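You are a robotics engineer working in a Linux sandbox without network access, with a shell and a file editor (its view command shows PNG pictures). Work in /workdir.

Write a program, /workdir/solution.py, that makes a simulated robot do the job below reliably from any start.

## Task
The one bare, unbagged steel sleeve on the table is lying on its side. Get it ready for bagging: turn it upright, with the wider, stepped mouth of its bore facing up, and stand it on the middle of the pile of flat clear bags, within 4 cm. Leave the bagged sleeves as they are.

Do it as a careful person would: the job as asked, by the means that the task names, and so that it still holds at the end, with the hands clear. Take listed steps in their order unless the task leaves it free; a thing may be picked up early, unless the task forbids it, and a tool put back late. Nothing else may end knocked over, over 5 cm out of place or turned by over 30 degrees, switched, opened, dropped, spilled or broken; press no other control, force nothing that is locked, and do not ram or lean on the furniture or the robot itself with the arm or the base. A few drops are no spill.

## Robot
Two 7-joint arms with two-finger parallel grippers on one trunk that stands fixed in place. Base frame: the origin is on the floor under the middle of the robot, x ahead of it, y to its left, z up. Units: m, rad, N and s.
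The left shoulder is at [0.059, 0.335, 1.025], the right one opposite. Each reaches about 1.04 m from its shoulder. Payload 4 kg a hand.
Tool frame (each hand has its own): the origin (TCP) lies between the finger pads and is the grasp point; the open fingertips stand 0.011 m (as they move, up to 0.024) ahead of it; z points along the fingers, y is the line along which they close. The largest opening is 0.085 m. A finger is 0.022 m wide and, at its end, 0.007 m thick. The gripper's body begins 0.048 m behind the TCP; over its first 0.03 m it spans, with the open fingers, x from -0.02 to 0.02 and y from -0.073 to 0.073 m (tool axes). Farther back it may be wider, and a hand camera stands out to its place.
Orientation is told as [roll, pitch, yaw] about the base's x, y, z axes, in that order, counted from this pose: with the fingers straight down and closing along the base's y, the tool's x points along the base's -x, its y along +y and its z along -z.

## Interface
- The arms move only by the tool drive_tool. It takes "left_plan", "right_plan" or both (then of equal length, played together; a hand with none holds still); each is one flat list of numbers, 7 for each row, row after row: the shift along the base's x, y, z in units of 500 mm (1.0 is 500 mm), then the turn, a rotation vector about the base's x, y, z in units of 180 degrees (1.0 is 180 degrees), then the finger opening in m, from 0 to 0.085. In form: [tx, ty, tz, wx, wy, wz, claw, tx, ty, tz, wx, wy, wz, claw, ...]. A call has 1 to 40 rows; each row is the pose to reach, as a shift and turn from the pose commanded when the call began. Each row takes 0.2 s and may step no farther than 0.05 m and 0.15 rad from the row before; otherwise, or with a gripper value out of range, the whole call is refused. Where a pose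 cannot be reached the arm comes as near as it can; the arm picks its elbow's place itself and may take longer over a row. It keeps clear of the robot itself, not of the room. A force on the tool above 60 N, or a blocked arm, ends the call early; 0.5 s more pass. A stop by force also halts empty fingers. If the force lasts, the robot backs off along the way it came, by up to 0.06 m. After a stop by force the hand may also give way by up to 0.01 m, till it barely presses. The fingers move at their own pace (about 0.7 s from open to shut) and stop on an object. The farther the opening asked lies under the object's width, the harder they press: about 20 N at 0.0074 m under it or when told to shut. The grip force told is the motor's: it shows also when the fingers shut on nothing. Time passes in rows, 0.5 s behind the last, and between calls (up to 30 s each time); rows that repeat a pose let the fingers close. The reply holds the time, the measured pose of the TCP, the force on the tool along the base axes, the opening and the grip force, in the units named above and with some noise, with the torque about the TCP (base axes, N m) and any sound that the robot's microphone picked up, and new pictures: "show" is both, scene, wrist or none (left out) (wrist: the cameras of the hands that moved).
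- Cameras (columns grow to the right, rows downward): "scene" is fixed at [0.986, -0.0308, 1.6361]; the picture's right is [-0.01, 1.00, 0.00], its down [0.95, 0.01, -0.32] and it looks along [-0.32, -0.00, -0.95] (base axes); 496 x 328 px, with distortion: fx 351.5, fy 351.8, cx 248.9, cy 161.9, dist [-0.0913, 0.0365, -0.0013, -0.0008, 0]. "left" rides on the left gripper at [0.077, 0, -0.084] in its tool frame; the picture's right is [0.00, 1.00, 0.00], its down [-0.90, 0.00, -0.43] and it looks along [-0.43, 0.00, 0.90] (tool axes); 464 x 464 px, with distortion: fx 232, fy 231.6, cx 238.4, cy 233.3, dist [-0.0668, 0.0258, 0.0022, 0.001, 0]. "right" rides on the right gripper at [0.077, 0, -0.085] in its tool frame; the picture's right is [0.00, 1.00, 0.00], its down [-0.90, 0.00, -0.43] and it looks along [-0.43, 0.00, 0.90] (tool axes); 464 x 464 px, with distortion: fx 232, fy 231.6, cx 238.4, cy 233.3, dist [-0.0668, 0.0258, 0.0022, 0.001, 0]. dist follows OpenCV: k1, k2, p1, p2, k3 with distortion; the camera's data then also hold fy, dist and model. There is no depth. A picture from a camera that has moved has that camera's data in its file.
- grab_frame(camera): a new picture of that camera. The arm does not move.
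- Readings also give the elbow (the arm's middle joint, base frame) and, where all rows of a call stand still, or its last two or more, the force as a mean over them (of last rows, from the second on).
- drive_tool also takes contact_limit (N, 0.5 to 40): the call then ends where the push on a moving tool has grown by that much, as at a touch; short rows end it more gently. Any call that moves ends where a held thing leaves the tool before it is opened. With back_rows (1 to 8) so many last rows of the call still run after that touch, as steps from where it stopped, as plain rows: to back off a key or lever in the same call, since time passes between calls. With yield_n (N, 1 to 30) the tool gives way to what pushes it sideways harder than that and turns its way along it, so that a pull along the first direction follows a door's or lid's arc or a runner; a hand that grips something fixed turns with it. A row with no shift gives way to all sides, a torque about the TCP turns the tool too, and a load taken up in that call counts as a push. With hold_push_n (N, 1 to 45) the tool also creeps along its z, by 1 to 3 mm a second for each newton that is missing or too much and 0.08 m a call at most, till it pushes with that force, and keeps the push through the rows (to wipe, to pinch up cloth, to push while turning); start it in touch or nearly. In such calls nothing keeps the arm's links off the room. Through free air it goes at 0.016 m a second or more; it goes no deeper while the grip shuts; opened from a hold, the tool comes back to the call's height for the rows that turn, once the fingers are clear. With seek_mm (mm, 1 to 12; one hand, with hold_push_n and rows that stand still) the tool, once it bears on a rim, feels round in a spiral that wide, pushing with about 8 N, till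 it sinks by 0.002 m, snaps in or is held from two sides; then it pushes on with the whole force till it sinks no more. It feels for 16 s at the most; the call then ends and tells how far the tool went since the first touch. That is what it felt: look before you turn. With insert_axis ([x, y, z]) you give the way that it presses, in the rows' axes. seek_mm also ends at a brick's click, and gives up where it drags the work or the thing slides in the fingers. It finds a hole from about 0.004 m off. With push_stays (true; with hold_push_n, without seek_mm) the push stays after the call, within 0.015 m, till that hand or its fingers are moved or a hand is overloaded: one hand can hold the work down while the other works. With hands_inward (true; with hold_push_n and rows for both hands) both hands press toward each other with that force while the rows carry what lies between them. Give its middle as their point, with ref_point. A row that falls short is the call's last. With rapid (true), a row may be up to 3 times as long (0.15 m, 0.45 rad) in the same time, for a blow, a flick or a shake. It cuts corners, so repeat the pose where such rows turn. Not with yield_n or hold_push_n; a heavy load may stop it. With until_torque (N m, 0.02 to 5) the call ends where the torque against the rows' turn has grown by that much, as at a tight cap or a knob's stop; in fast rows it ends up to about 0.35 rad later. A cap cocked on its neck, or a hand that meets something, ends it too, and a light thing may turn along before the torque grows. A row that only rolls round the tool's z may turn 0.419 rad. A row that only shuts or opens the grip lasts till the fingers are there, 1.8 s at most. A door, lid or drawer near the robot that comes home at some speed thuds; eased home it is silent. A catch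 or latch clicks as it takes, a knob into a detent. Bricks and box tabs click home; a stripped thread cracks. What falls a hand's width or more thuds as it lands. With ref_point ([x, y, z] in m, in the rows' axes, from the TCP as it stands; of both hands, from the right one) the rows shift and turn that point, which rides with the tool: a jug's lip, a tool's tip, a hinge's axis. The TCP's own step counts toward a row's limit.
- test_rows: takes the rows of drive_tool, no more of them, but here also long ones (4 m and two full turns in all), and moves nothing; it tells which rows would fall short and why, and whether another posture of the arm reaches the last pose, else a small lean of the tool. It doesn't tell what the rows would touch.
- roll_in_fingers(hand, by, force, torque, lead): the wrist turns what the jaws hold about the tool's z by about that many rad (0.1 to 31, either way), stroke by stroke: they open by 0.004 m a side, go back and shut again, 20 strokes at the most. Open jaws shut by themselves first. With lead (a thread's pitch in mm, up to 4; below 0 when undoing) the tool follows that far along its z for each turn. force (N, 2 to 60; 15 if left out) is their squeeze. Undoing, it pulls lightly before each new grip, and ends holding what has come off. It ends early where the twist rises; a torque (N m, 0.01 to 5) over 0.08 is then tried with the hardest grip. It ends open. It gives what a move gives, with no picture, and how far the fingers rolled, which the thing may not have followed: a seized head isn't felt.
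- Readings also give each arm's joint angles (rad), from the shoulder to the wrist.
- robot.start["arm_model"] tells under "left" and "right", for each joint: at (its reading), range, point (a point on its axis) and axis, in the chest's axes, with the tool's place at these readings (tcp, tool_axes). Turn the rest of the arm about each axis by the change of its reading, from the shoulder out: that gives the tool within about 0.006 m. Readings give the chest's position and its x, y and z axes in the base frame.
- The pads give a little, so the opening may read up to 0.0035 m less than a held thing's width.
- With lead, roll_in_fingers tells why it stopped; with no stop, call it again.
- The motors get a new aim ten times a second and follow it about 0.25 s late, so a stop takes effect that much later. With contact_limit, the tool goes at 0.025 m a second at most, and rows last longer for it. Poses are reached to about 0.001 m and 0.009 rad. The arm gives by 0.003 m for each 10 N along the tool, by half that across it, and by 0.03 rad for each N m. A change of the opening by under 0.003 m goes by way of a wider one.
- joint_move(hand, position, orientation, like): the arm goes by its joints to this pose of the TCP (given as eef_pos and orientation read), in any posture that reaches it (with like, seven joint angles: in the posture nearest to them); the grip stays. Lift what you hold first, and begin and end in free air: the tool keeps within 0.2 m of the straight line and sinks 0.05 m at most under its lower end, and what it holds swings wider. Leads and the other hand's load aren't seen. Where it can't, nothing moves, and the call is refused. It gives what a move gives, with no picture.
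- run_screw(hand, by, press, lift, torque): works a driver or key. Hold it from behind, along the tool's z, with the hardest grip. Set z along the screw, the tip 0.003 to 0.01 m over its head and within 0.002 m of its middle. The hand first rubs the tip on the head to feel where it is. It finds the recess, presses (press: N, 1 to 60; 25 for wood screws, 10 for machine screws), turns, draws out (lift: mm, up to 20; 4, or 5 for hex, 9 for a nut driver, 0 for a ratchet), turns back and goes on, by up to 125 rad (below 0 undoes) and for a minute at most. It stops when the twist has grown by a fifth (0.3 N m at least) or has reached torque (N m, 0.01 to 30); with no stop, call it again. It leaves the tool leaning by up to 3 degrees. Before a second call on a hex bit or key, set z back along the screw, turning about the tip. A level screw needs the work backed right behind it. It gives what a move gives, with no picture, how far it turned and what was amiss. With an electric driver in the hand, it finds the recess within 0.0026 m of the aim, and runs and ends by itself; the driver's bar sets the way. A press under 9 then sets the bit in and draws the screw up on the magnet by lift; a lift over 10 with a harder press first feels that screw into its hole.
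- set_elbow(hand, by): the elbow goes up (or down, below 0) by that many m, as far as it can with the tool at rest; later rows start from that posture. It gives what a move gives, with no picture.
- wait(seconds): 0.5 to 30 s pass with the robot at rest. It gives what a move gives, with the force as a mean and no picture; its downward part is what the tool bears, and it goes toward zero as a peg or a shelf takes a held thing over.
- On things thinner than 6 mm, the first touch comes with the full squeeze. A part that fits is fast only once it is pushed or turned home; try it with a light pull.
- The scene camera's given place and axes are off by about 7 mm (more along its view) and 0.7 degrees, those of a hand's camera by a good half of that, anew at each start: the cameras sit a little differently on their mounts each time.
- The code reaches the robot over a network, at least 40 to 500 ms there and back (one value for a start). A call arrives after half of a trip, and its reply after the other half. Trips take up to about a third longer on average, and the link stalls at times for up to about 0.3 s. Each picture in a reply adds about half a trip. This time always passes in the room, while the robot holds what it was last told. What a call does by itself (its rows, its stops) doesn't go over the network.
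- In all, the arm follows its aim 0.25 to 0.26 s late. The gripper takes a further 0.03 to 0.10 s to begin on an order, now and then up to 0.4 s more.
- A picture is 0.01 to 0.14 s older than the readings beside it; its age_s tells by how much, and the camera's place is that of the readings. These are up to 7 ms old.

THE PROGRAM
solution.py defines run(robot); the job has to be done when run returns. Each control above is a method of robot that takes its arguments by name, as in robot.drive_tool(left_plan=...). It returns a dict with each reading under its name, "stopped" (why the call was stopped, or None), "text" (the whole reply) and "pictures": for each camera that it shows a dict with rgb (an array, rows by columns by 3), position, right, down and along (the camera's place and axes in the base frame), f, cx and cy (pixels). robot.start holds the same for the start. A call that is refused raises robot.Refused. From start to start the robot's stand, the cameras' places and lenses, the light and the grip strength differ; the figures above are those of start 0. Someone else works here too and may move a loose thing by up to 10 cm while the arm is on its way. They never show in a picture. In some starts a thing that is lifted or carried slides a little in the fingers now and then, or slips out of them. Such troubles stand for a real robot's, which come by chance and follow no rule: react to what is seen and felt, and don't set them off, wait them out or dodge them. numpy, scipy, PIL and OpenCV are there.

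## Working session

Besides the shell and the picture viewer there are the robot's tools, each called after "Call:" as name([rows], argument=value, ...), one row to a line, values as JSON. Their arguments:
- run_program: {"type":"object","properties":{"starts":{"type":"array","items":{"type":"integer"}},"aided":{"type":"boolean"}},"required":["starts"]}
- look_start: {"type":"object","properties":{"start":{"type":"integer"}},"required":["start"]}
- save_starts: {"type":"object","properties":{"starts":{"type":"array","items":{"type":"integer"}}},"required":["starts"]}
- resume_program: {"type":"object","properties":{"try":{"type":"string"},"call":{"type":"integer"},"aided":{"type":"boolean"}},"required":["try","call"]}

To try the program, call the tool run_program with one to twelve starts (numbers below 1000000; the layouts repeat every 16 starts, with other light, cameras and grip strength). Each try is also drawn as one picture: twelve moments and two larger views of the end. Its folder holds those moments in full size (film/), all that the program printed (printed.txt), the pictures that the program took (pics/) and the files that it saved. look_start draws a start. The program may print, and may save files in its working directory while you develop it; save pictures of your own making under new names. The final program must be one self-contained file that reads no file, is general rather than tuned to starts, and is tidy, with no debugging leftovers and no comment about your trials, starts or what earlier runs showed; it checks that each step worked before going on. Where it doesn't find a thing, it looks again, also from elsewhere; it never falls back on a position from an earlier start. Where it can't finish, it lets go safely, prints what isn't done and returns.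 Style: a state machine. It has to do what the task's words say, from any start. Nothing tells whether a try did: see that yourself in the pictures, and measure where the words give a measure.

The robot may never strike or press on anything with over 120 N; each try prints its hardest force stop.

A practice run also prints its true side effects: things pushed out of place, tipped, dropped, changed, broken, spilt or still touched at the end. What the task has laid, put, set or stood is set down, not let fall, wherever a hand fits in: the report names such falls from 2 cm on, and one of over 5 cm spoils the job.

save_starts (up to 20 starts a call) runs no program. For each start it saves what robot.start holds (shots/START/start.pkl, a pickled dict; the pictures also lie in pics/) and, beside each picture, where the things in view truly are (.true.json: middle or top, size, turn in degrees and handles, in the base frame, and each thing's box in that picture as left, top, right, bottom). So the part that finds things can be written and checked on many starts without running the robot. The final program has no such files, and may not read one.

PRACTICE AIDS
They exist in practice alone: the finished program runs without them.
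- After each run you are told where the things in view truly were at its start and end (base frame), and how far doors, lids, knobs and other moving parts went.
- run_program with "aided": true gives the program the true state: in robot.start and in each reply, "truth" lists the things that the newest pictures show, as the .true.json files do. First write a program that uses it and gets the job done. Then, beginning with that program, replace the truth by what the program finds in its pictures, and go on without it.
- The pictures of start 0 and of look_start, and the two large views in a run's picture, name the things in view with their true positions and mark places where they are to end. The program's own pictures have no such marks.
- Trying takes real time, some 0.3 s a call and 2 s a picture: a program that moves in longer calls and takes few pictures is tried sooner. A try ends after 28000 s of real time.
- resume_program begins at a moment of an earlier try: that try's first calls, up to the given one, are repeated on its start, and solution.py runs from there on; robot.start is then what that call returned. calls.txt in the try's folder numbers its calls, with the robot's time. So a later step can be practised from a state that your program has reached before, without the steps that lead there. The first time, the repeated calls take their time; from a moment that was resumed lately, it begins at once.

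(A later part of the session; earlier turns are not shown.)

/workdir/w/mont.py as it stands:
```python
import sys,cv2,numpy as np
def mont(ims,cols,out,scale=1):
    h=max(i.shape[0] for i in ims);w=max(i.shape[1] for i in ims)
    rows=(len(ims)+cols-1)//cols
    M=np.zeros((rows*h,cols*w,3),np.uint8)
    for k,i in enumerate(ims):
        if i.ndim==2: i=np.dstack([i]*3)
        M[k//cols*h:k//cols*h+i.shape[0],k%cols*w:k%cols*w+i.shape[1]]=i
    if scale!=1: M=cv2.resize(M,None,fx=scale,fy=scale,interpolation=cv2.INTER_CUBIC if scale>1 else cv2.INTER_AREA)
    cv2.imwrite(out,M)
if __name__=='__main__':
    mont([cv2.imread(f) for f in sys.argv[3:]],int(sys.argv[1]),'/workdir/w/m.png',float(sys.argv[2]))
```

```bash
cd /workdir && cat src/p4_arm.py src/p5_job.py w/trace.py
```

```text
# -------------------------------------------------------------------------------------- arms

class Arm:
    """One arm: its commanded pose, its reach and its hand camera."""

    def __init__(self, robot, side):
        self.robot, self.side, self.reply = robot, side, robot.start
        self.outward = 1 if side == "left" else -1
        model = robot.start["arm_model"][side]
        joints = np.array([model["point"][i] for i in (1, 3, 5)] + [model["tcp"]])
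        self.shoulder = robot.start["chest position"] + joints[0] @ np.array(robot.start["chest axes"])
        self.upper_arm, self.forearm, self.hand_length = norm(np.diff(joints, axis=0))
        self.opening = OPEN
        self.rest = make_pose(FINGERS_DOWN @ turn("z", -0.5 * self.outward), self.shoulder + [0.38, 0, 0])
        view = View(robot.start["pictures"][side])
        self.given_camera = np.linalg.inv(self.pose) @ view.pose
        self.camera = shifted(self.given_camera, camera_error(view, self.pose))

    def reading(self, name):
        return self.reply[f"{self.side}_{name}"]

    @property
    def pose(self):
        return make_pose(turn("xyz", self.reading("orientation")) @ FINGERS_DOWN, self.reading("eef_pos"))

    def look(self):
        """A new picture from the hand camera, and the tool pose that goes with it."""
        view = View(self.robot.grab_frame(camera=self.side)["pictures"][self.side])
        tool = view.pose @ np.linalg.inv(self.given_camera)
        view.pose = tool @ self.camera
        boxes = hand_boxes(self.reading("opening"))
        for box in boxes[:1] + boxes[-4:]:
            view.hide(transform(tool, grid(*box)))
        return view, tool

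    def hide_in(self, view):
        tool = self.pose
        wrist = tool[:3, 3] - self.hand_length * tool[:3, 2]
        thickness = grid(*[(-0.045, 0.045)] * 3)
        for end in (np.array(self.reading("elbow")), tool[:3, 3] - 0.15 * tool[:3, 2]):
            view.hide(np.vstack([wrist + thickness, end + thickness]))
        for box in hand_boxes(self.reading("opening")):
            view.hide(transform(tool, grid(*box)))

    def strain(self, poses):
        """A cost for how awkward each tool pose is; infinite when out of reach."""
        pointing = poses[:, :3, 2]
        reach = poses[:, :3, 3] - self.hand_length * pointing - self.shoulder
        span, forward = norm(reach), unit(reach)
        slack = self.upper_arm + self.forearm - span
        ahead = np.minimum((span ** 2 + self.forearm ** 2 - self.upper_arm ** 2) / (2 * span), self.forearm)
        elbow_side = np.array([0, 0.4 * self.outward, 1])
        elbow_side = unit(elbow_side - (forward @ elbow_side)[:, None] * forward)
        forearm = unit(ahead[:, None] * forward - np.sqrt(np.abs(self.forearm ** 2 - ahead ** 2))[:, None] * elbow_side)
        bend = np.arccos(np.clip(dot(forearm, pointing), -1, 1))
        to_roll_stop = np.arccos(np.clip(dot(unit(np.cross(forearm, pointing)), poses[:, :3, 1]), -1, 1))
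        cost = 1.5 * shortfall(slack, 0.05) + shortfall(2 - bend, 0.7) + 2 * shortfall(to_roll_stop, 0.5)
        return np.where((slack > 0.008) & (bend < 1.95) & (pointing[:, 2] < -0.25), cost, np.inf)

    def rolls(self, start, end):
        """The two ways to roll from start to end, first the one that avoids the wrist's stop."""
        middle = -2.4 * self.outward
        roll = wrapped(roll_of(end) - middle) - wrapped(roll_of(start) - middle)
        return [way for way in (roll, roll - np.copysign(2 * np.pi, roll)) if abs(way) < 5.5]

    def plan(self, path, opening):
        start = self.pose
        rows = [[*((pose - start)[:3, 3] / 0.5), *(turn_between(start, pose) / np.pi), opening] for pose in path]
        return {f"{self.side}_plan": np.ravel(rows).tolist()}

    def can_follow(self, path):
        stride = 1 + len(path) // 36
        try:
            reply = self.robot.test_rows(**self.plan(path[::-stride][::-1], self.opening))
        except self.robot.Refused:
            return False
        return "fall short" not in reply["text"]

    def follow(self, path, opening=None, **options):
        """Drive along the path and settle; False if the arm was stopped or fell short."""
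        self.opening = self.opening if opening is None else opening
        steps = []
        for start, end in zip([self.pose] + path, path):
            shift, rotation = end[:3, 3] - start[:3, 3], turn_between(start, end)
            count = 1 + int(max(norm(shift) / 0.048, norm(rotation) / 0.145))
            steps += [make_pose(Rotation.from_rotvec(part * rotation).as_matrix() @ start[:3, :3],
                                start[:3, 3] + part * shift) for part in np.arange(1, count + 1) / count]
        steps += steps[-1:] * 2
        for first in range(0, len(steps), 20):
            chunk = steps[first:first + 20]
            self.reply = self.robot.drive_tool(**self.plan(chunk, self.opening), **options)
            if self.reply["stopped"] or not alike(self.pose, chunk[-1], 0.008, 0.06):
                return False
        return True

    def untangle(self):
        """From high above the bench, go by the joints to the rest pose in the starting posture."""
        posture = self.robot.start[f"{self.side}_joint angles"]
        if self.at_rest() and np.abs(np.subtract(self.reading("joint angles"), posture)).max() < 1.3:
            return True
        orientation = Rotation.from_matrix(self.rest[:3, :3] @ FINGERS_DOWN).as_euler("xyz")
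        try:
            self.reply = self.robot.joint_move(hand=self.side, position=self.rest[:3, 3].tolist(),
                                               orientation=orientation.tolist(), like=list(posture))
        except self.robot.Refused:
            return False
        return self.at_rest()

    def at_rest(self):
        return norm(self.pose[:3, 3] - self.rest[:3, 3]) < 0.02

    def slide(self, shift, step, **options):
        return self.follow(path_between(self.pose, shifted(self.pose, shift), step), **options)

    def set_fingers(self, opening):
        return self.follow([self.pose] * 2, opening)


# ----------------------------------------------------------------------------- state machine

PLAIN_SLEEVE, PLAIN_OUTLINE, PLAIN_PILE = 0.56, 0.27, 0.42      # the least scores that are believed


class Job:
    """Each state is a method that returns the next one; `VISITS` bounds how often it may run."""

    VISITS = {"survey": 5, "inspect": 30, "plan": 16, "grip": 10, "carry": 50, "set_down": 14, "confirm": 4}

    def __init__(self, robot):
        self.robot = robot
        self.arms = [Arm(robot, side) for side in ("left", "right")]
        self.bench_heights = [NOMINAL_BENCH_HEIGHT]
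        self.pile, self.pile_score = None, 0.0
        self.crates, self.bagged = [], []
        self.sleeve = None                      # its pose when last seen or held
        self.sleeve_from_afar = None            # its pose as the scene camera has it
        self.leads, self.used_eyes = [], []     # where to look next, and where from it was tried
        self.transfer = self.route = None
        self.roll, self.stages = 0.0, []        # the carry's whole roll, and its (tool pose, roll) to come
        self.held = None                        # the sleeve in the tool frame while it is gripped
        self.placed_off_middle = None           # how far from the pile's middle it was meant to stand
        self.trouble = "the sleeve was not found"

    def run(self):
        state, visits = self.survey, Counter()
        while state is not None:
            name = state.__name__
            visits[name] += 1
            if visits[name] > self.VISITS.get(name, np.inf):
                state = self.give_up
                continue
            try:
                state = state()
            except self.robot.Refused as refusal:
                print(f"The robot refused a move: {refusal}")
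                state = None if state == self.give_up else self.give_up

    # What is known of the bench.

    @property
    def bench(self):
        return float(np.median(self.bench_heights))

    def resting(self, place, axis):
        """The pose in which a sleeve with about this axis comes to rest at a place."""
        standing = abs(axis[2]) > 0.5
        return sleeve_pose(np.array([*place[:2], self.bench + centre_height(standing)]),
                           unit(axis * (UP if standing else 1 - UP)))

    def room(self, with_sleeve=False):
        obstacles = self.crates + [prism(pose[:3, 3] + circle(BAGGED_RADIUS, 16), BAGGED_HEIGHT)
                                   for pose in self.bagged]
        if with_sleeve and self.sleeve is not None:
            points = sleeve_points(self.sleeve)
            obstacles.append(prism(points, np.ptp(points[:, 2])))
        return Room(self.bench, obstacles)

    def sightings(self, view, area, limit):
        found = [sighting for standing in (False, True)
                 for sighting in find_sleeves(view, area, self.bench, standing, limit)]
        return [s for s in found if all(outside(crate, s.pose[:3, 3]) > 0 for crate in self.crates)]

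    def note_bagged(self, view, area, bare):
        """Remember the standing sleeves other than the `bare` ones, and mask them all in the view."""
        for pose in bare:
            view.hide(sleeve_points(pose))
        seen = []
        if view.eye[2] > self.bench + 0.15:     # from lower down, glints on the film look like rims
            sightings = sorted(find_sleeves(view, area, self.bench, True, 12), key=lambda s: -s.outline)
            seen = [s.pose for s in sightings if s.outline > PLAIN_OUTLINE
                    and abs(s.pose[2, 3] - self.bench - LENGTH / 2) < 0.012]
        known, self.bagged = self.bagged, []
        for pose in seen + known:
            if all(norm((pose - other)[:2, 3]) > 0.045 for other in self.bagged + bare):
                self.bagged.append(pose)
                view.hide(sleeve_points(pose))

    def locate_pile(self, view):
        """Search the whole view for the pile; True if it is somewhere else than was thought."""
        score, middle = find_pile(view, WORK_AREA, self.bench)
        if score < PLAIN_PILE or (self.pile is not None and norm(middle - self.pile) < 0.035):
            return False
        self.pile, self.pile_score = middle, 0.0
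        return True

    def refine_pile(self, view):
        """Measure the pile from close by or, where glare hides it, by way of the sleeve."""
        score, middle = find_pile(view, area_around(self.pile, 0.025), self.bench)
        if score > max(self.pile_score, PLAIN_PILE):
            self.pile, self.pile_score = middle, score
        elif self.sleeve_from_afar is not None and not self.pile_score:
            error = (self.sleeve - self.sleeve_from_afar)[:2, 3]
            self.pile = self.pile + error * (norm(error) < 0.025)
        self.sleeve_from_afar = None

    def overview(self):
        view = View(self.robot.grab_frame(camera="scene")["pictures"]["scene"])
        for arm in self.arms:
            arm.hide_in(view)
        return view

    def observe(self, view, expected):
        """Search a hand's view about the expected pose; the bare sleeve's sighting, or None."""
        self.used_eyes.append(view.eye)
        sightings = self.sightings(view, area_around(expected[:3, 3], 0.22), 6) + [examine(view, expected)]
        best = max(sightings, key=lambda sighting: sighting.bareness)
        if best.bareness < PLAIN_SLEEVE:
            return None
        centre, axis = best.pose[:3, 3], best.pose[:3, 2]
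        if best.mouth_known and best.outline > 0.45:
            self.bench_heights.append(centre[2] - centre_height(stands(best.pose)))
        self.sleeve = self.resting(centre, axis)
        self.note_bagged(view, area_around(centre, 0.22), [best.pose])
        return best

    def is_ready(self):
        return (self.placed_off_middle is not None and self.sleeve[2, 2] > 0.7
                and norm(self.sleeve[:2, 3] - self.pile) < self.placed_off_middle + 0.015)

    # Moves that several states share.

    def free_routes(self, arm, end):
        """Paths for the empty hand, over whatever is in the way."""
        room = self.room(with_sleeve=True)
        return [room.raised(path_between(arm.pose, end, 0.045, roll), hand_points(OPEN), 0.02, 0.02) + [end]
                for roll in arm.rolls(arm.pose, end)]

    def travel(self, arm, end):
        route = next(filter(arm.can_follow, self.free_routes(arm, end)), None)
        return route is not None and arm.follow(route, OPEN)

    def park(self, arm):
        if not arm.at_rest() and not self.travel(arm, arm.rest):
            arm.slide(UP * max(0, self.bench + 0.15 - arm.pose[2, 3]), 0.03)
            arm.slide(arm.rest[:3, 3] - arm.pose[:3, 3], 0.045)
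        if arm.pose[2, 3] > self.bench + 0.2:
            arm.untangle()

    def work_with(self, arm):
        self.arm = arm
        for other in self.arms:
            if other is not arm and not other.at_rest():
                self.park(other)

    def carry_path(self, start, end, roll, held):
        points = np.vstack([hand_points(self.transfer.grip.width), sleeve_points(held)])
        return self.room().raised([start] + path_between(start, end, 0.02, roll), points, CARRY_GAP, 0.005)

    def carry_stages(self, roll):
        """The carry's path and its two stages, split at the stop that lets the sleeve stay lowest."""
        _, _, grip, pick, place = self.transfer
        options = []
        for part, detour in itertools.product((0.5, 0, 1), [np.zeros(3), *circle(0.025, 6), *circle(0.06, 6)]):
            stop = make_pose(pose_between(pick, place, roll, part)[:3, :3], (pick + place)[:3, 3] / 2 + detour)
            stages = [(stop, part * roll), (place, (1 - part) * roll)]
            path = self.carry_path(pick, *stages[0], grip.pose) + self.carry_path(stop, *stages[1], grip.pose)
            height = max(pose[2, 3] for pose in path)
            options.append((height + 0.2 * norm(detour) + 0.015 * abs(part - 0.5), path, stages))
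        return min(options, key=lambda option: option[0])[1:]

    def is_holding(self):
        return (-0.005 < self.arm.reading("opening") - self.transfer.grip.width < 0.003
                and self.arm.reading("finger_force") > 5)

    def let_go(self):
        """Open the fingers and draw the hand back along them; False if either failed."""
        arm, opening = self.arm, self.transfer.grip.opening
        if self.held is not None:
            self.sleeve, self.held = arm.pose @ self.held, None
        for _ in range(3):
            arm.set_fingers(opening)
            if arm.reading("opening") > opening - 0.003:
                return arm.follow(path_between(arm.pose, backed_off(arm.pose), 0.015))
        return False

    def lower(self):
        """Ease the held sleeve down until it bears on something; its height over the bench then."""
        def height():
            return sleeve_points(self.arm.pose @ self.held)[:, 2].min() - self.bench

        self.arm.slide(-UP * (max(height(), 0) + 0.012), 0.002, contact_limit=5)
        return height()

    # The states.

    def survey(self):
        """Find the pile, the obstacles and likely sleeves with the scene camera."""
        if self.used_eyes:
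            for arm in self.arms:
                self.park(arm)
        view = self.overview()
        self.crates = [prism(footprint, CRATE_HEIGHT) for footprint in find_crates(view, self.bench)]
        self.locate_pile(view)
        near = np.mean(WORK_AREA, axis=1) if self.pile is None else self.pile
        sightings = sorted(self.sightings(view, WORK_AREA, 7),
                           key=lambda s: 0.6 * norm(s.pose[:2, 3] - near) - s.bareness)
        likely = [s.pose for s in sightings[:1] if s.bareness > 0.45]
        self.bagged = []
        self.note_bagged(view, area_around(near, 0.3), likely)
        sweep = [self.resting(near + offset, UP) for offset in ((0, 0), (0.05, -0.3), (0, 0.15))]
        self.leads, self.sleeve_from_afar = likely + sweep, next(iter(likely), None)
        return self.inspect

    def inspect(self):
        """Take a hand camera to the next lead."""
        if not self.leads:
            return self.survey
        lead = self.leads[0]
        options = viewpoints(self.arms, lead[:3, 3], lead[:3, 2], self.used_eyes, self.room(with_sleeve=True))
        for arm, pose in options[:60:4]:
            self.work_with(arm)
            if self.travel(arm, pose):
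                return self.judge
        return self.survey

    def judge(self):
        """See from where the hand is how the sleeve lies, and what is left to do."""
        view, _ = self.arm.look()
        sighting = self.observe(view, self.leads.pop(0))
        if self.pile is None and not self.locate_pile(view):
            self.trouble = "the pile of bags was not found"
            return self.inspect
        if sighting is None:
            self.trouble = "the bare sleeve was not found"
            return self.inspect
        self.refine_pile(view)
        self.leads = [self.sleeve]
        if not sighting.mouth_known:
            self.trouble = "the stepped mouth could not be made out"
            return self.inspect
        self.used_eyes = self.used_eyes[-1:]
        return self.confirm if self.is_ready() else self.plan

    def plan(self):
        """Choose the cheapest pick and place that the arm can really follow."""
        self.trouble = "no safe grip on the sleeve is in reach"
        room = self.room()
        offsets = np.vstack([circle(0, 1), circle(0.012, 6), circle(0.022, 8)])[:, :2]
        goals = [(self.resting(self.pile + offset, UP), 3e4 * offset @ offset) for offset in offsets]
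        spot = max(self.pile + grid((-0.04, 0, 0.04), (0, -0.05, 0.05)),
                   key=lambda place: min([outside(obstacle, place) for obstacle in room.obstacles] + [0.1]))
        rests = [self.resting(spot, axis) for axis in circle(1)]
        out_of_reach = []
        for transfer in plan_transfers(self.arms, self.sleeve, goals, rests, room):
            arm, pick, place = transfer.arm, transfer.pick, transfer.place
            if any(arm is other and alike(pose, failed, 0.03, 0.08)
                   for other, failed in out_of_reach for pose in (pick, place)):
                continue
            if len(out_of_reach) > 40:
                break
            self.work_with(arm)
            self.transfer = transfer
            routes = [route for route in self.free_routes(arm, backed_off(pick)) if arm.can_follow(route + [pick])]
            for route, roll in itertools.product(routes, arm.rolls(pick, place)):
                path, self.stages = self.carry_stages(roll)
                if arm.can_follow(route + path + [place]):
                    self.route, self.roll = route, roll
                    return self.approach
            out_of_reach.append((arm, place if routes else pick))
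        return self.survey

    def approach(self):
        """Go close, make sure that the sleeve is still there, and ease the fingers round it."""
        self.trouble = "the hand could not get round the sleeve"
        _, arm, grip, pick, place = self.transfer
        planned = self.sleeve
        if not arm.follow(self.route, grip.opening):
            return self.inspect
        sighting = self.observe(arm.look()[0], planned)
        self.leads = [self.sleeve]
        shift = (self.sleeve - planned)[:3, 3]
        if sighting is None or norm(shift) > 0.02 or abs(self.sleeve[:3, 2] @ planned[:3, 2]) < 0.98:
            return self.inspect
        self.sleeve, pick = (shifted(pose, shift * sighting.exact) for pose in (planned, pick))
        if self.room().gaps(np.array([pick, place]), hand_points(grip.opening))[1].min() < -0.003:
            return self.plan
        if (arm.follow([backed_off(pick)])
                and arm.slide(pick[:3, 3] - arm.pose[:3, 3], 0.01, contact_limit=8)):
            return self.grip
        return self.recover

    def grip(self):
        """Shut the fingers, and check from their opening that they have the sleeve."""
        self.trouble = "the sleeve could not be held"
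        self.placed_off_middle = None
        self.arm.set_fingers(self.transfer.grip.width - SQUEEZE)
        if not self.is_holding():
            return self.recover
        self.held = self.transfer.grip.pose
        self.arm.slide(UP * CARRY_GAP, 0.005)
        return self.carry

    def carry(self):
        """See how the sleeve sits in the fingers, and take it one stage nearer to its place."""
        if not self.is_holding():
            return self.recover
        _, arm, grip, _, place = self.transfer
        score, held = fit_held(*arm.look(), self.held)
        if score > 0.5 and not alike(held, self.held, 0.004, 0.1):
            self.held, self.stages = held, self.stages or [(place, 0.0)]
        if not self.stages:
            return self.set_down
        stop, roll = self.stages.pop(0)
        if arm.follow(self.carry_path(arm.pose, stop @ grip.pose @ np.linalg.inv(self.held), roll, self.held)):
            return self.carry
        return self.put_back if self.is_holding() else self.recover

    def put_back(self):
        """The way or the place is blocked: return the sleeve to where it was picked up."""
        self.trouble = "the way to the pile's middle is blocked"
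        pick = self.transfer.pick
        if self.transfer.place is pick:
            return self.give_up
        self.transfer = self.transfer._replace(place=pick)
        self.stages = [(pick, -roll_between(pick, self.arm.pose, self.roll / 2))]
        return self.carry

    def set_down(self):
        """Lower the sleeve until the bench takes its weight."""
        self.trouble = "the sleeve could not be set down"
        height = self.lower()
        if not self.is_holding():
            return self.recover
        if not self.arm.reply["stopped"]:
            return self.set_down
        return self.release if height < 0.025 else self.put_back

    def release(self):
        """Let go, and have the result judged."""
        target = self.transfer.place @ self.transfer.grip.pose
        if not self.let_go():
            return self.recover
        self.placed_off_middle = min(norm(target[:2, 3] - self.pile), 0.02)
        self.leads = [target] * 2
        return self.judge

    def recover(self):
        """After a touch, a missed grip or a slip: free the hand and look for the sleeve again."""
        self.let_go()
        self.leads = [self.resting(self.sleeve[:3, 3], self.sleeve[:3, 2])]
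        return self.inspect

    def confirm(self):
        """Take the hand away, and see that the pile and the sleeve are still where they were."""
        self.park(self.arm)
        view = self.overview()
        standing = find_sleeves(view, area_around(self.sleeve[:3, 3], 0.03), self.bench, True, 2)
        in_place = any(sighting.outline > PLAIN_OUTLINE for sighting in standing)
        hidden = sample(view.clear, view.project(sleeve_points(self.sleeve)[None])).mean() < 0.9
        return self.finish if not self.locate_pile(view) and (in_place or hidden) else self.inspect

    def finish(self):
        print("Done: the sleeve stands on the middle of the pile, stepped mouth up.")

    def give_up(self):
        print(f"Not done: the sleeve is not known to stand mouth up on the pile's middle; {self.trouble}.")
        if self.held is not None:
            self.lower()
            self.let_go()
        self.park(self.arm)


def run(robot):
    Job(robot).run()


import pickle, sys, time, traceback
np.set_printoptions(precision=3, suppress=True, linewidth=200)
LOG=[]
def _d(P): return '%s a/t/r %s'%(P[:3,3].round(3),np.degrees([np.arctan2(P[1,2],P[0,2]),np.arccos(np.clip(-P[2,2],-1,1)),roll_of(P)]).round())
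def _wrap(name):
    f=getattr(Job,name)
    @functools.wraps(f)
    def g(s):
        n=f(s); a=s.arm; x=''
        if name in('survey','judge','approach'): x='pile %s %.2f bench %.4f bagged %d crates %d'%(s.pile,s.pile_score,s.bench,len(s.bagged),len(s.crates))
        if name=='survey': x+=' lead %s %s'%(s.leads[0][:3,3],s.leads[0][:3,2])
        if name=='plan' and s.transfer: t=s.transfer; x='cost %.2f ax %s pick %s place %s roll %.2f'%(t.cost,t.grip.pose[:3,2].round(2),_d(t.pick),_d(t.place),s.roll)
        if name in('inspect','carry','set_down','recover','grip'): x=_d(a.pose)+' op %.4f F %s j7 %.2f'%(a.reading('opening'),a.reading('ft_force'),a.reading('joint angles')[6])
        print('[%.0f] %s(%s)->%s %s %s'%(a.reply['time_s'],name,a.side[0],n and n.__name__,x,a.reply.get('stopped') or ''),flush=True)
        return n
    setattr(Job,name,g)
for _n in 'survey inspect judge plan approach grip carry set_down release put_back recover confirm finish give_up'.split(): _wrap(_n)
_obs=Job.observe
def _o(s,v,e):
    b=_obs(s,v,e); print('    saw',b and ('%.2f %.2f %s %s'%b[:4],b.pose[:3,3],b.pose[:3,2])); return b
Job.observe=_o
_fh=fit_held
def fit_held(v,t,h):
    r=_fh(v,t,h); print('    held %.2f'%r[0],((r[1]-h)[:3,3]*1e3).round(1),np.degrees(turn_between(h,r[1])[1]).round(1)); return r
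_cf=Arm.can_follow
def _c(a,p):
    r=_cf(a,p)
    if not r: print('    cannot',a.side,_d(p[-1]))
    return r
Arm.can_follow=_c
_fo=Arm.follow
def _f(a,p,*x,**k):
    r=_fo(a,p,*x,**k)
    if not r and 'contact_limit' not in k: print('    short',a.side,_d(p[-1]),'at',_d(a.pose),a.reply['stopped'],a.reading('joint angles'))
    if 'sound' in a.reply['text'].lower() or 'thud' in a.reply['text'].lower(): print('    SOUND',[l for l in a.reply['text'].splitlines() if 'sound' in l.lower() or 'thud' in l.lower()])
    return r
Arm.follow=_f
_lk=Arm.look
def _l(a):
    v,t=_lk(a); LOG.append(dict(cam=a.side,pic=v.lens,pose=v.pose,clear=v.clear>0,tool=t)); return v,t
Arm.look=_l
def prepare(job): pass
def run(robot):
    out=sys.stdout; sys.stdout=open('out.txt','w')
    try:
        job=Job(robot); prepare(job); job.run()
    except Exception: traceback.print_exc(file=sys.stdout); print('CRASH',file=out)
    finally:
        pickle.dump(LOG,open('log.pkl','wb')); sys.stdout.flush(); sys.stdout=out
```

```bash
cd /workdir && ls runs | tail -8; grep -v cannot runs/011_start19/out.txt; echo; cat runs/011_start110/out.txt; ls runs/011_start19 runs/011_start19/pics
```

```text
009_start114
010_start110
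011_start103
011_start108
011_start109
011_start110
011_start19
011_start21
[0] survey(l)->inspect pile [0.876 0.03 ] 0.00 bench 0.7670 bagged 1 crates 1 lead [0.87  0.011 0.801] [-0.976  0.216  0.   ] 
[13] inspect(l)->judge [0.807 0.056 0.947] a/t/r [-30.  30.   0.] op 0.0853 F [-0.3, -0.1, 0.1] j7 2.42 
    saw ('0.78 0.56 True True', array([0.867, 0.009, 0.803]), array([-0.983,  0.185,  0.   ]))
[13] judge(l)->plan pile [0.87  0.029] 0.62 bench 0.7679 bagged 2 crates 1 
[9] plan(r)->approach cost 0.96 ax [ 0.71  0.   -0.71] pick [0.862 0.01  0.797] a/t/r [-11.  45.  11.] place [0.873 0.033 0.79 ] a/t/r [ 45.  45. 135.] roll 2.17 
    saw ('0.76 0.61 True True', array([0.868, 0.009, 0.802]), array([-0.968,  0.25 ,  0.   ]))
[35] approach(r)->grip pile [0.87  0.029] 0.62 bench 0.7683 bagged 2 crates 1 
[38] grip(r)->carry [0.862 0.009 0.804] a/t/r [-11.  45.  11.] op 0.0682 F [0.0, -0.7, -3.6] j7 1.84 
    held 0.75 [-0.4 -0.1  1.2] 0.0
[43] carry(r)->carry [0.869 0.022 0.826] a/t/r [17. 42. 73.] op 0.0597 F [-1.4, 1.1, 4.9] j7 0.95 
[43] carry(r)->recover [0.869 0.022 0.826] a/t/r [17. 42. 73.] op 0.0597 F [-1.4, 1.1, 4.9] j7 0.95 
[48] recover(r)->inspect [0.824 0.007 0.873] a/t/r [17. 42. 73.] op 0.0851 F [0.4, -0.1, 0.8] j7 0.83 
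[51] inspect(r)->judge [ 0.805 -0.095  0.888] a/t/r [ 60.  50. 100.] op 0.0851 F [-1.2, 0.6, 0.6] j7 1.20 
    saw ('0.83 0.60 True True', array([0.882, 0.043, 0.802]), array([-0.388,  0.921,  0.   ]))
[51] judge(r)->plan pile [0.87  0.029] 0.62 bench 0.7680 bagged 3 crates 1 
[22] plan(l)->approach cost 8.04 ax [ 0. -1.  0.] pick [0.861 0.034 0.815] a/t/r [ 23.  60. 157.] place [ 0.817 -0.008  0.82 ] a/t/r [-45.  45.  45.] roll 4.33 
    saw ('0.83 0.60 False False', array([0.882, 0.042, 0.802]), array([ 0.368, -0.93 ,  0.   ]))
[84] approach(l)->grip pile [0.87  0.029] 0.62 bench 0.7680 bagged 3 crates 1 
[88] grip(l)->carry [0.862 0.035 0.821] a/t/r [ 23.  60. 157.] op 0.0347 F [-0.6, 0.4, -3.9] j7 -1.81 
    held 0.76 [ 0.1  0.4 -1.2] 0.0
[95] carry(l)->carry [0.839 0.012 0.832] a/t/r [ -7.  48. -79.] op 0.0369 F [0.0, 0.3, 2.7] j7 0.18 
    held 0.38 [-12.3  -0.1 -23.7] 0.0
[104] carry(l)->carry [ 0.817 -0.008  0.829] a/t/r [-45.  45.  45.] op 0.0369 F [0.5, -0.5, -0.4] j7 3.01 
    held 0.34 [2.  0.7 5.8] 0.0
[104] carry(l)->set_down [ 0.817 -0.008  0.829] a/t/r [-45.  45.  45.] op 0.0369 F [0.5, -0.5, -0.4] j7 3.01 
[106] set_down(l)->release [ 0.818 -0.008  0.828] a/t/r [-45.  46.  45.] op 0.0369 F [0.8, 0.0, 0.8] j7 3.00 stopped in row 7 (left hand): the force on the tool changed by as much as was asked; the commanded pose now lies on the row's line, as far along as the tool got
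[111] release(l)->judge  
    saw ('0.85 0.59 False False', array([ 0.834, -0.02 ,  0.802]), array([0.571, 0.821, 0.   ]))
[111] judge(l)->inspect pile [0.87  0.029] 0.62 bench 0.7680 bagged 3 crates 1 
[121] inspect(l)->judge [ 0.708 -0.012  0.911] a/t/r [  0.  50. -60.] op 0.0852 F [0.5, -0.1, -0.2] j7 0.21 
    saw ('0.79 0.59 True True', array([ 0.833, -0.019,  0.801]), array([-0.585, -0.811,  0.   ]))
[121] judge(l)->plan pile [0.87  0.029] 0.62 bench 0.7677 bagged 3 crates 1 
[63] plan(r)->approach cost 6.66 ax [-0.77  0.   -0.64] pick [ 0.831 -0.022  0.796] a/t/r [ 54.  40. 126.] place [0.868 0.022 0.79 ] a/t/r [ 30.  50. -30.] roll -2.72 
    saw ('0.86 0.66 False False', array([ 0.833, -0.02 ,  0.802]), array([-0.591, -0.806,  0.   ]))
[168] approach(r)->grip pile [0.87  0.029] 0.62 bench 0.7677 bagged 3 crates 1 
[171] grip(r)->carry [ 0.831 -0.022  0.802] a/t/r [ 54.  40. 126.] op 0.0680 F [-0.1, 0.3, -3.7] j7 0.63 
    held 0.66 [-0.4  0.2 -1.8] 0.0
[176] carry(r)->carry [ 0.849 -0.001  0.822] a/t/r [41. 44. 48.] op 0.0680 F [-0.2, -0.2, -3.5] j7 1.59 
    held 0.73 [-0.6  0.3 -1.7] 0.0
[181] carry(r)->carry [0.868 0.022 0.797] a/t/r [ 30.  50. -30.] op 0.0680 F [0.0, -0.5, -3.6] j7 2.31 
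    held 0.74 [-0.5  0.2 -1.4] 0.0
[181] carry(r)->set_down [0.868 0.022 0.797] a/t/r [ 30.  50. -30.] op 0.0680 F [0.0, -0.5, -3.6] j7 2.31 
[184] set_down(r)->release [0.869 0.023 0.789] a/t/r [ 30.  50. -30.] op 0.0680 F [-0.4, -1.4, -0.5] j7 2.30 stopped in row 10 (right hand): the force on the tool changed by as much as was asked; the commanded pose now lies on the row's line, as far along as the tool got
[188] release(r)->judge  
    saw None
[188] judge(r)->inspect pile [0.87  0.029] 0.62 bench 0.7677 bagged 3 crates 1 
[196] inspect(r)->judge [0.783 0.014 0.93 ] a/t/r [-0. 30. 60.] op 0.0852 F [-0.6, 0.1, -0.3] j7 1.24 
    saw ('0.84 0.69 True True', array([0.866, 0.02 , 0.784]), array([0., 0., 1.]))
[196] judge(r)->confirm pile [0.871 0.028] 0.67 bench 0.7673 bagged 4 crates 1 
[204] confirm(r)->finish  
Done: the sleeve stands on the middle of the pile, stepped mouth up.
[204] finish(r)->None  

[0] survey(l)->inspect pile [0.882 0.085] 0.00 bench 0.7670 bagged 1 crates 2 lead [0.879 0.07  0.801] [ 0.978 -0.209  0.   ] 
[15] inspect(l)->judge [0.796 0.092 0.954] a/t/r [-15.  30.   0.] op 0.0852 F [0.3, 0.0, -0.4] j7 2.56 
    saw ('0.78 0.52 True True', array([0.867, 0.059, 0.8  ]), array([-0.976,  0.216,  0.   ]))
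[15] judge(l)->plan pile [0.868 0.08 ] 0.61 bench 0.7667 bagged 3 crates 2 
    cannot left [0.873 0.083 0.788] a/t/r [ 30.  55. 150.]
    cannot left [0.873 0.083 0.788] a/t/r [ 30.  55. 150.]
    cannot left [0.872 0.083 0.789] a/t/r [ 30.  50. 150.]
    cannot left [0.872 0.083 0.789] a/t/r [ 30.  50. 150.]
    cannot left [0.873 0.083 0.788] a/t/r [ 30.  60. 150.]
    cannot left [0.873 0.083 0.788] a/t/r [ 30.  60. 150.]
[11] plan(r)->approach cost 2.18 ax [ 0.71  0.   -0.71] pick [0.863 0.061 0.796] a/t/r [-5. 45. 16.] place [0.872 0.083 0.789] a/t/r [ 38.  45. 142.] roll 2.22 
    saw ('0.73 0.58 True True', array([0.868, 0.059, 0.802]), array([-0.971,  0.239,  0.   ]))
[51] approach(r)->grip pile [0.868 0.08 ] 0.61 bench 0.7670 bagged 3 crates 2 
[54] grip(r)->carry [0.863 0.06  0.799] a/t/r [-5. 45. 15.] op 0.0676 F [0.9, -0.6, -3.7] j7 1.79 
    held 0.75 [-1.6 -0.  -0.7] 0.0
    short right [0.867 0.072 0.82 ] a/t/r [16. 43. 79.] at [0.869 0.071 0.828] a/t/r [13. 44. 71.] stopped in row 14 (right hand): the held thing left the tool; the commanded pose is now the measured one [0.461, 1.271, -0.264, 0.653, 0.799, 0.578, 0.915]
[59] carry(r)->recover [0.869 0.071 0.828] a/t/r [13. 44. 71.] op 0.0594 F [1.3, 0.1, 0.0] j7 0.92 stopped in row 14 (right hand): the held thing left the tool; the commanded pose is now the measured one
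[63] recover(r)->inspect [0.822 0.061 0.878] a/t/r [13. 44. 71.] op 0.0852 F [-0.1, 0.4, -0.4] j7 0.77 
    cannot left [0.814 0.16  0.936] a/t/r [-60.  40.  80.]
    cannot left [0.814 0.16  0.936] a/t/r [-60.  40.  80.]
    cannot left [0.79  0.142 0.935] a/t/r [-45.  40. 100.]
    cannot left [0.79  0.142 0.935] a/t/r [-45.  40. 100.]
    cannot left [0.813 0.16  0.935] a/t/r [-60.  40. 120.]
    cannot left [0.813 0.16  0.935] a/t/r [-60.  40. 120.]
    cannot left [0.802 0.18  0.913] a/t/r [-60.  50. 140.]
    cannot left [0.802 0.18  0.913] a/t/r [-60.  50. 140.]
[80] inspect(l)->judge [0.774 0.16  0.912] a/t/r [-44.  50. 180.] op 0.0852 F [-0.6, 1.2, 0.2] j7 0.85 
    saw ('0.88 0.60 True True', array([0.889, 0.095, 0.802]), array([-0.74 ,  0.672,  0.   ]))
[80] judge(l)->plan pile [0.868 0.08 ] 0.61 bench 0.7673 bagged 5 crates 2 
    cannot right [0.874 0.078 0.814] a/t/r [ 48.  60. 132.]
[69] plan(r)->approach cost 7.59 ax [ 0. -1.  0.] pick [0.874 0.078 0.814] a/t/r [ 48.  60. 132.] place [0.822 0.007 0.811] a/t/r [ 75.  68. 105.] roll -0.48 
    saw ('0.75 0.53 False False', array([0.888, 0.093, 0.801]), array([-0.73 ,  0.684,  0.   ]))
[114] approach(r)->grip pile [0.868 0.08 ] 0.61 bench 0.7673 bagged 6 crates 2 
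[117] grip(r)->carry [0.874 0.078 0.82 ] a/t/r [ 48.  60. 132.] op 0.0345 F [-0.3, -0.2, -3.8] j7 1.03 
    held 0.63 [ 0.4  0.4 -1.6] 0.0
[120] carry(r)->carry [0.848 0.042 0.821] a/t/r [ 62.  63. 119.] op 0.0345 F [1.1, 0.4, -3.4] j7 1.35 
    held 0.60 [ 0.8  0.5 -2. ] 0.0
[124] carry(r)->carry [0.821 0.007 0.819] a/t/r [ 75.  67. 105.] op 0.0345 F [0.9, 0.0, -3.6] j7 1.58 
    held 0.65 [ 0.8  0.4 -2. ] 0.0
[124] carry(r)->set_down [0.821 0.007 0.819] a/t/r [ 75.  67. 105.] op 0.0345 F [0.9, 0.0, -3.6] j7 1.58 
[127] set_down(r)->release [0.822 0.007 0.811] a/t/r [ 74.  68. 105.] op 0.0345 F [0.2, 0.7, -1.4] j7 1.60 stopped in row 10 (right hand): the force on the tool changed by as much as was asked; the commanded pose now lies on the row's line, as far along as the tool got
[131] release(r)->judge  
    saw ('0.89 0.61 False False', array([0.83 , 0.034, 0.801]), array([-0.97 ,  0.244,  0.   ]))
[131] judge(r)->inspect pile [0.868 0.08 ] 0.61 bench 0.7673 bagged 6 crates 2 
[139] inspect(r)->judge [ 0.704 -0.004  0.903] a/t/r [ 15.  50. 100.] op 0.0853 F [-0.3, 0.3, 0.0] j7 1.32 
    saw ('0.71 0.46 True True', array([0.83 , 0.033, 0.801]), array([-0.975,  0.223,  0.   ]))
[139] judge(r)->plan pile [0.868 0.08 ] 0.61 bench 0.7673 bagged 6 crates 2 
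[139] plan(r)->approach cost 0.75 ax [ 0.77  0.   -0.64] pick [0.825 0.034 0.796] a/t/r [-13.  40.  13.] place [0.872 0.084 0.789] a/t/r [ 45.  50. 135.] roll 2.13 
    saw ('0.74 0.59 True True', array([0.829, 0.034, 0.802]), array([-0.972,  0.235,  0.   ]))
[160] approach(r)->grip pile [0.868 0.08 ] 0.61 bench 0.7674 bagged 6 crates 2 
[164] grip(r)->carry [0.826 0.035 0.801] a/t/r [-13.  40.  13.] op 0.0677 F [-0.1, 0.0, -3.5] j7 2.17 
    held 0.79 [-0.4  0.   0.1] 0.0
[169] carry(r)->carry [0.848 0.059 0.82 ] a/t/r [18. 41. 74.] op 0.0677 F [0.4, -0.4, -3.2] j7 1.53 
    held 0.80 [-0.5 -0.   0.1] 0.0
[174] carry(r)->carry [0.872 0.084 0.797] a/t/r [ 44.  50. 135.] op 0.0677 F [0.0, 0.1, -5.0] j7 1.11 
    held 0.83 [-0.9  0.2  0.9] 0.0
[174] carry(r)->set_down [0.872 0.084 0.797] a/t/r [ 44.  50. 135.] op 0.0677 F [0.0, 0.1, -5.0] j7 1.11 
[177] set_down(r)->release [0.872 0.084 0.792] a/t/r [ 45.  50. 135.] op 0.0677 F [1.0, 0.9, -0.3] j7 1.10 stopped in row 9 (right hand): the force on the tool changed by as much as was asked; the commanded pose now lies on the row's line, as far along as the tool got
[181] release(r)->judge  
    saw ('0.86 0.71 True False', array([0.869, 0.08 , 0.783]), array([0., 0., 1.]))
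[181] judge(r)->inspect pile [0.868 0.08 ] 0.61 bench 0.7674 bagged 6 crates 2 
[190] inspect(r)->judge [ 0.813 -0.007  0.916] a/t/r [  61.   40. -140.] op 0.0848 F [0.7, 0.4, 0.2] j7 -0.52 
    saw ('0.75 0.60 True True', array([0.869, 0.082, 0.783]), array([0., 0., 1.]))
[190] judge(r)->confirm pile [0.868 0.08 ] 0.61 bench 0.7673 bagged 6 crates 2 
[205] confirm(r)->finish  
Done: the sleeve stands on the middle of the pile, stepped mouth up.
[205] finish(r)->None  
runs/011_start19:
calls.txt
film
film.png
log.pkl
out.txt
pics
printed.txt
solution.py

runs/011_start19/pics:
000_left.json
000_left.png
000_right.json
000_right.png
000_scene.json
000_scene.png
001_scene.json
001_scene.png
008_left.json
008_left.png
016_right.json
016_right.png
022_right.json
022_right.png
030_right.json
030_right.png
045_left.json
045_left.png
051_left.json
051_left.png
055_left.json
055_left.png
059_left.json
059_left.png
064_left.json
064_left.png
075_left.json
075_left.png
129_right.json
129_right.png
135_right.json
135_right.png
137_right.json
137_right.png
140_right.json
140_right.png
144_right.json
144_right.png
149_right.json
149_right.png
152_scene.json
152_scene.png
```

```bash
cd /workdir && sed -n 18,30p runs/011_start19/calls.txt | cut -c1-250; cat runs/011_start19/printed.txt | cut -c1-300 | head; python3 w/mont.py 4 0.75 runs/011_start19/pics/{022_right,030_right,051_left,055_left,059_left,064_left,144_right,149_right}.png
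```

```text
18 43.2 s drive_tool
19 45.2 s drive_tool
20 47.6 s drive_tool
21 47.7 s test_rows
22 51.3 s drive_tool
23 51.4 s grab_frame
24 56.6 s test_rows
25 61.2 s drive_tool
26 63.0 s drive_tool
27 63.0 s test_rows
28 63.1 s test_rows
29 63.8 s test_rows
30 65.0 s test_rows
```

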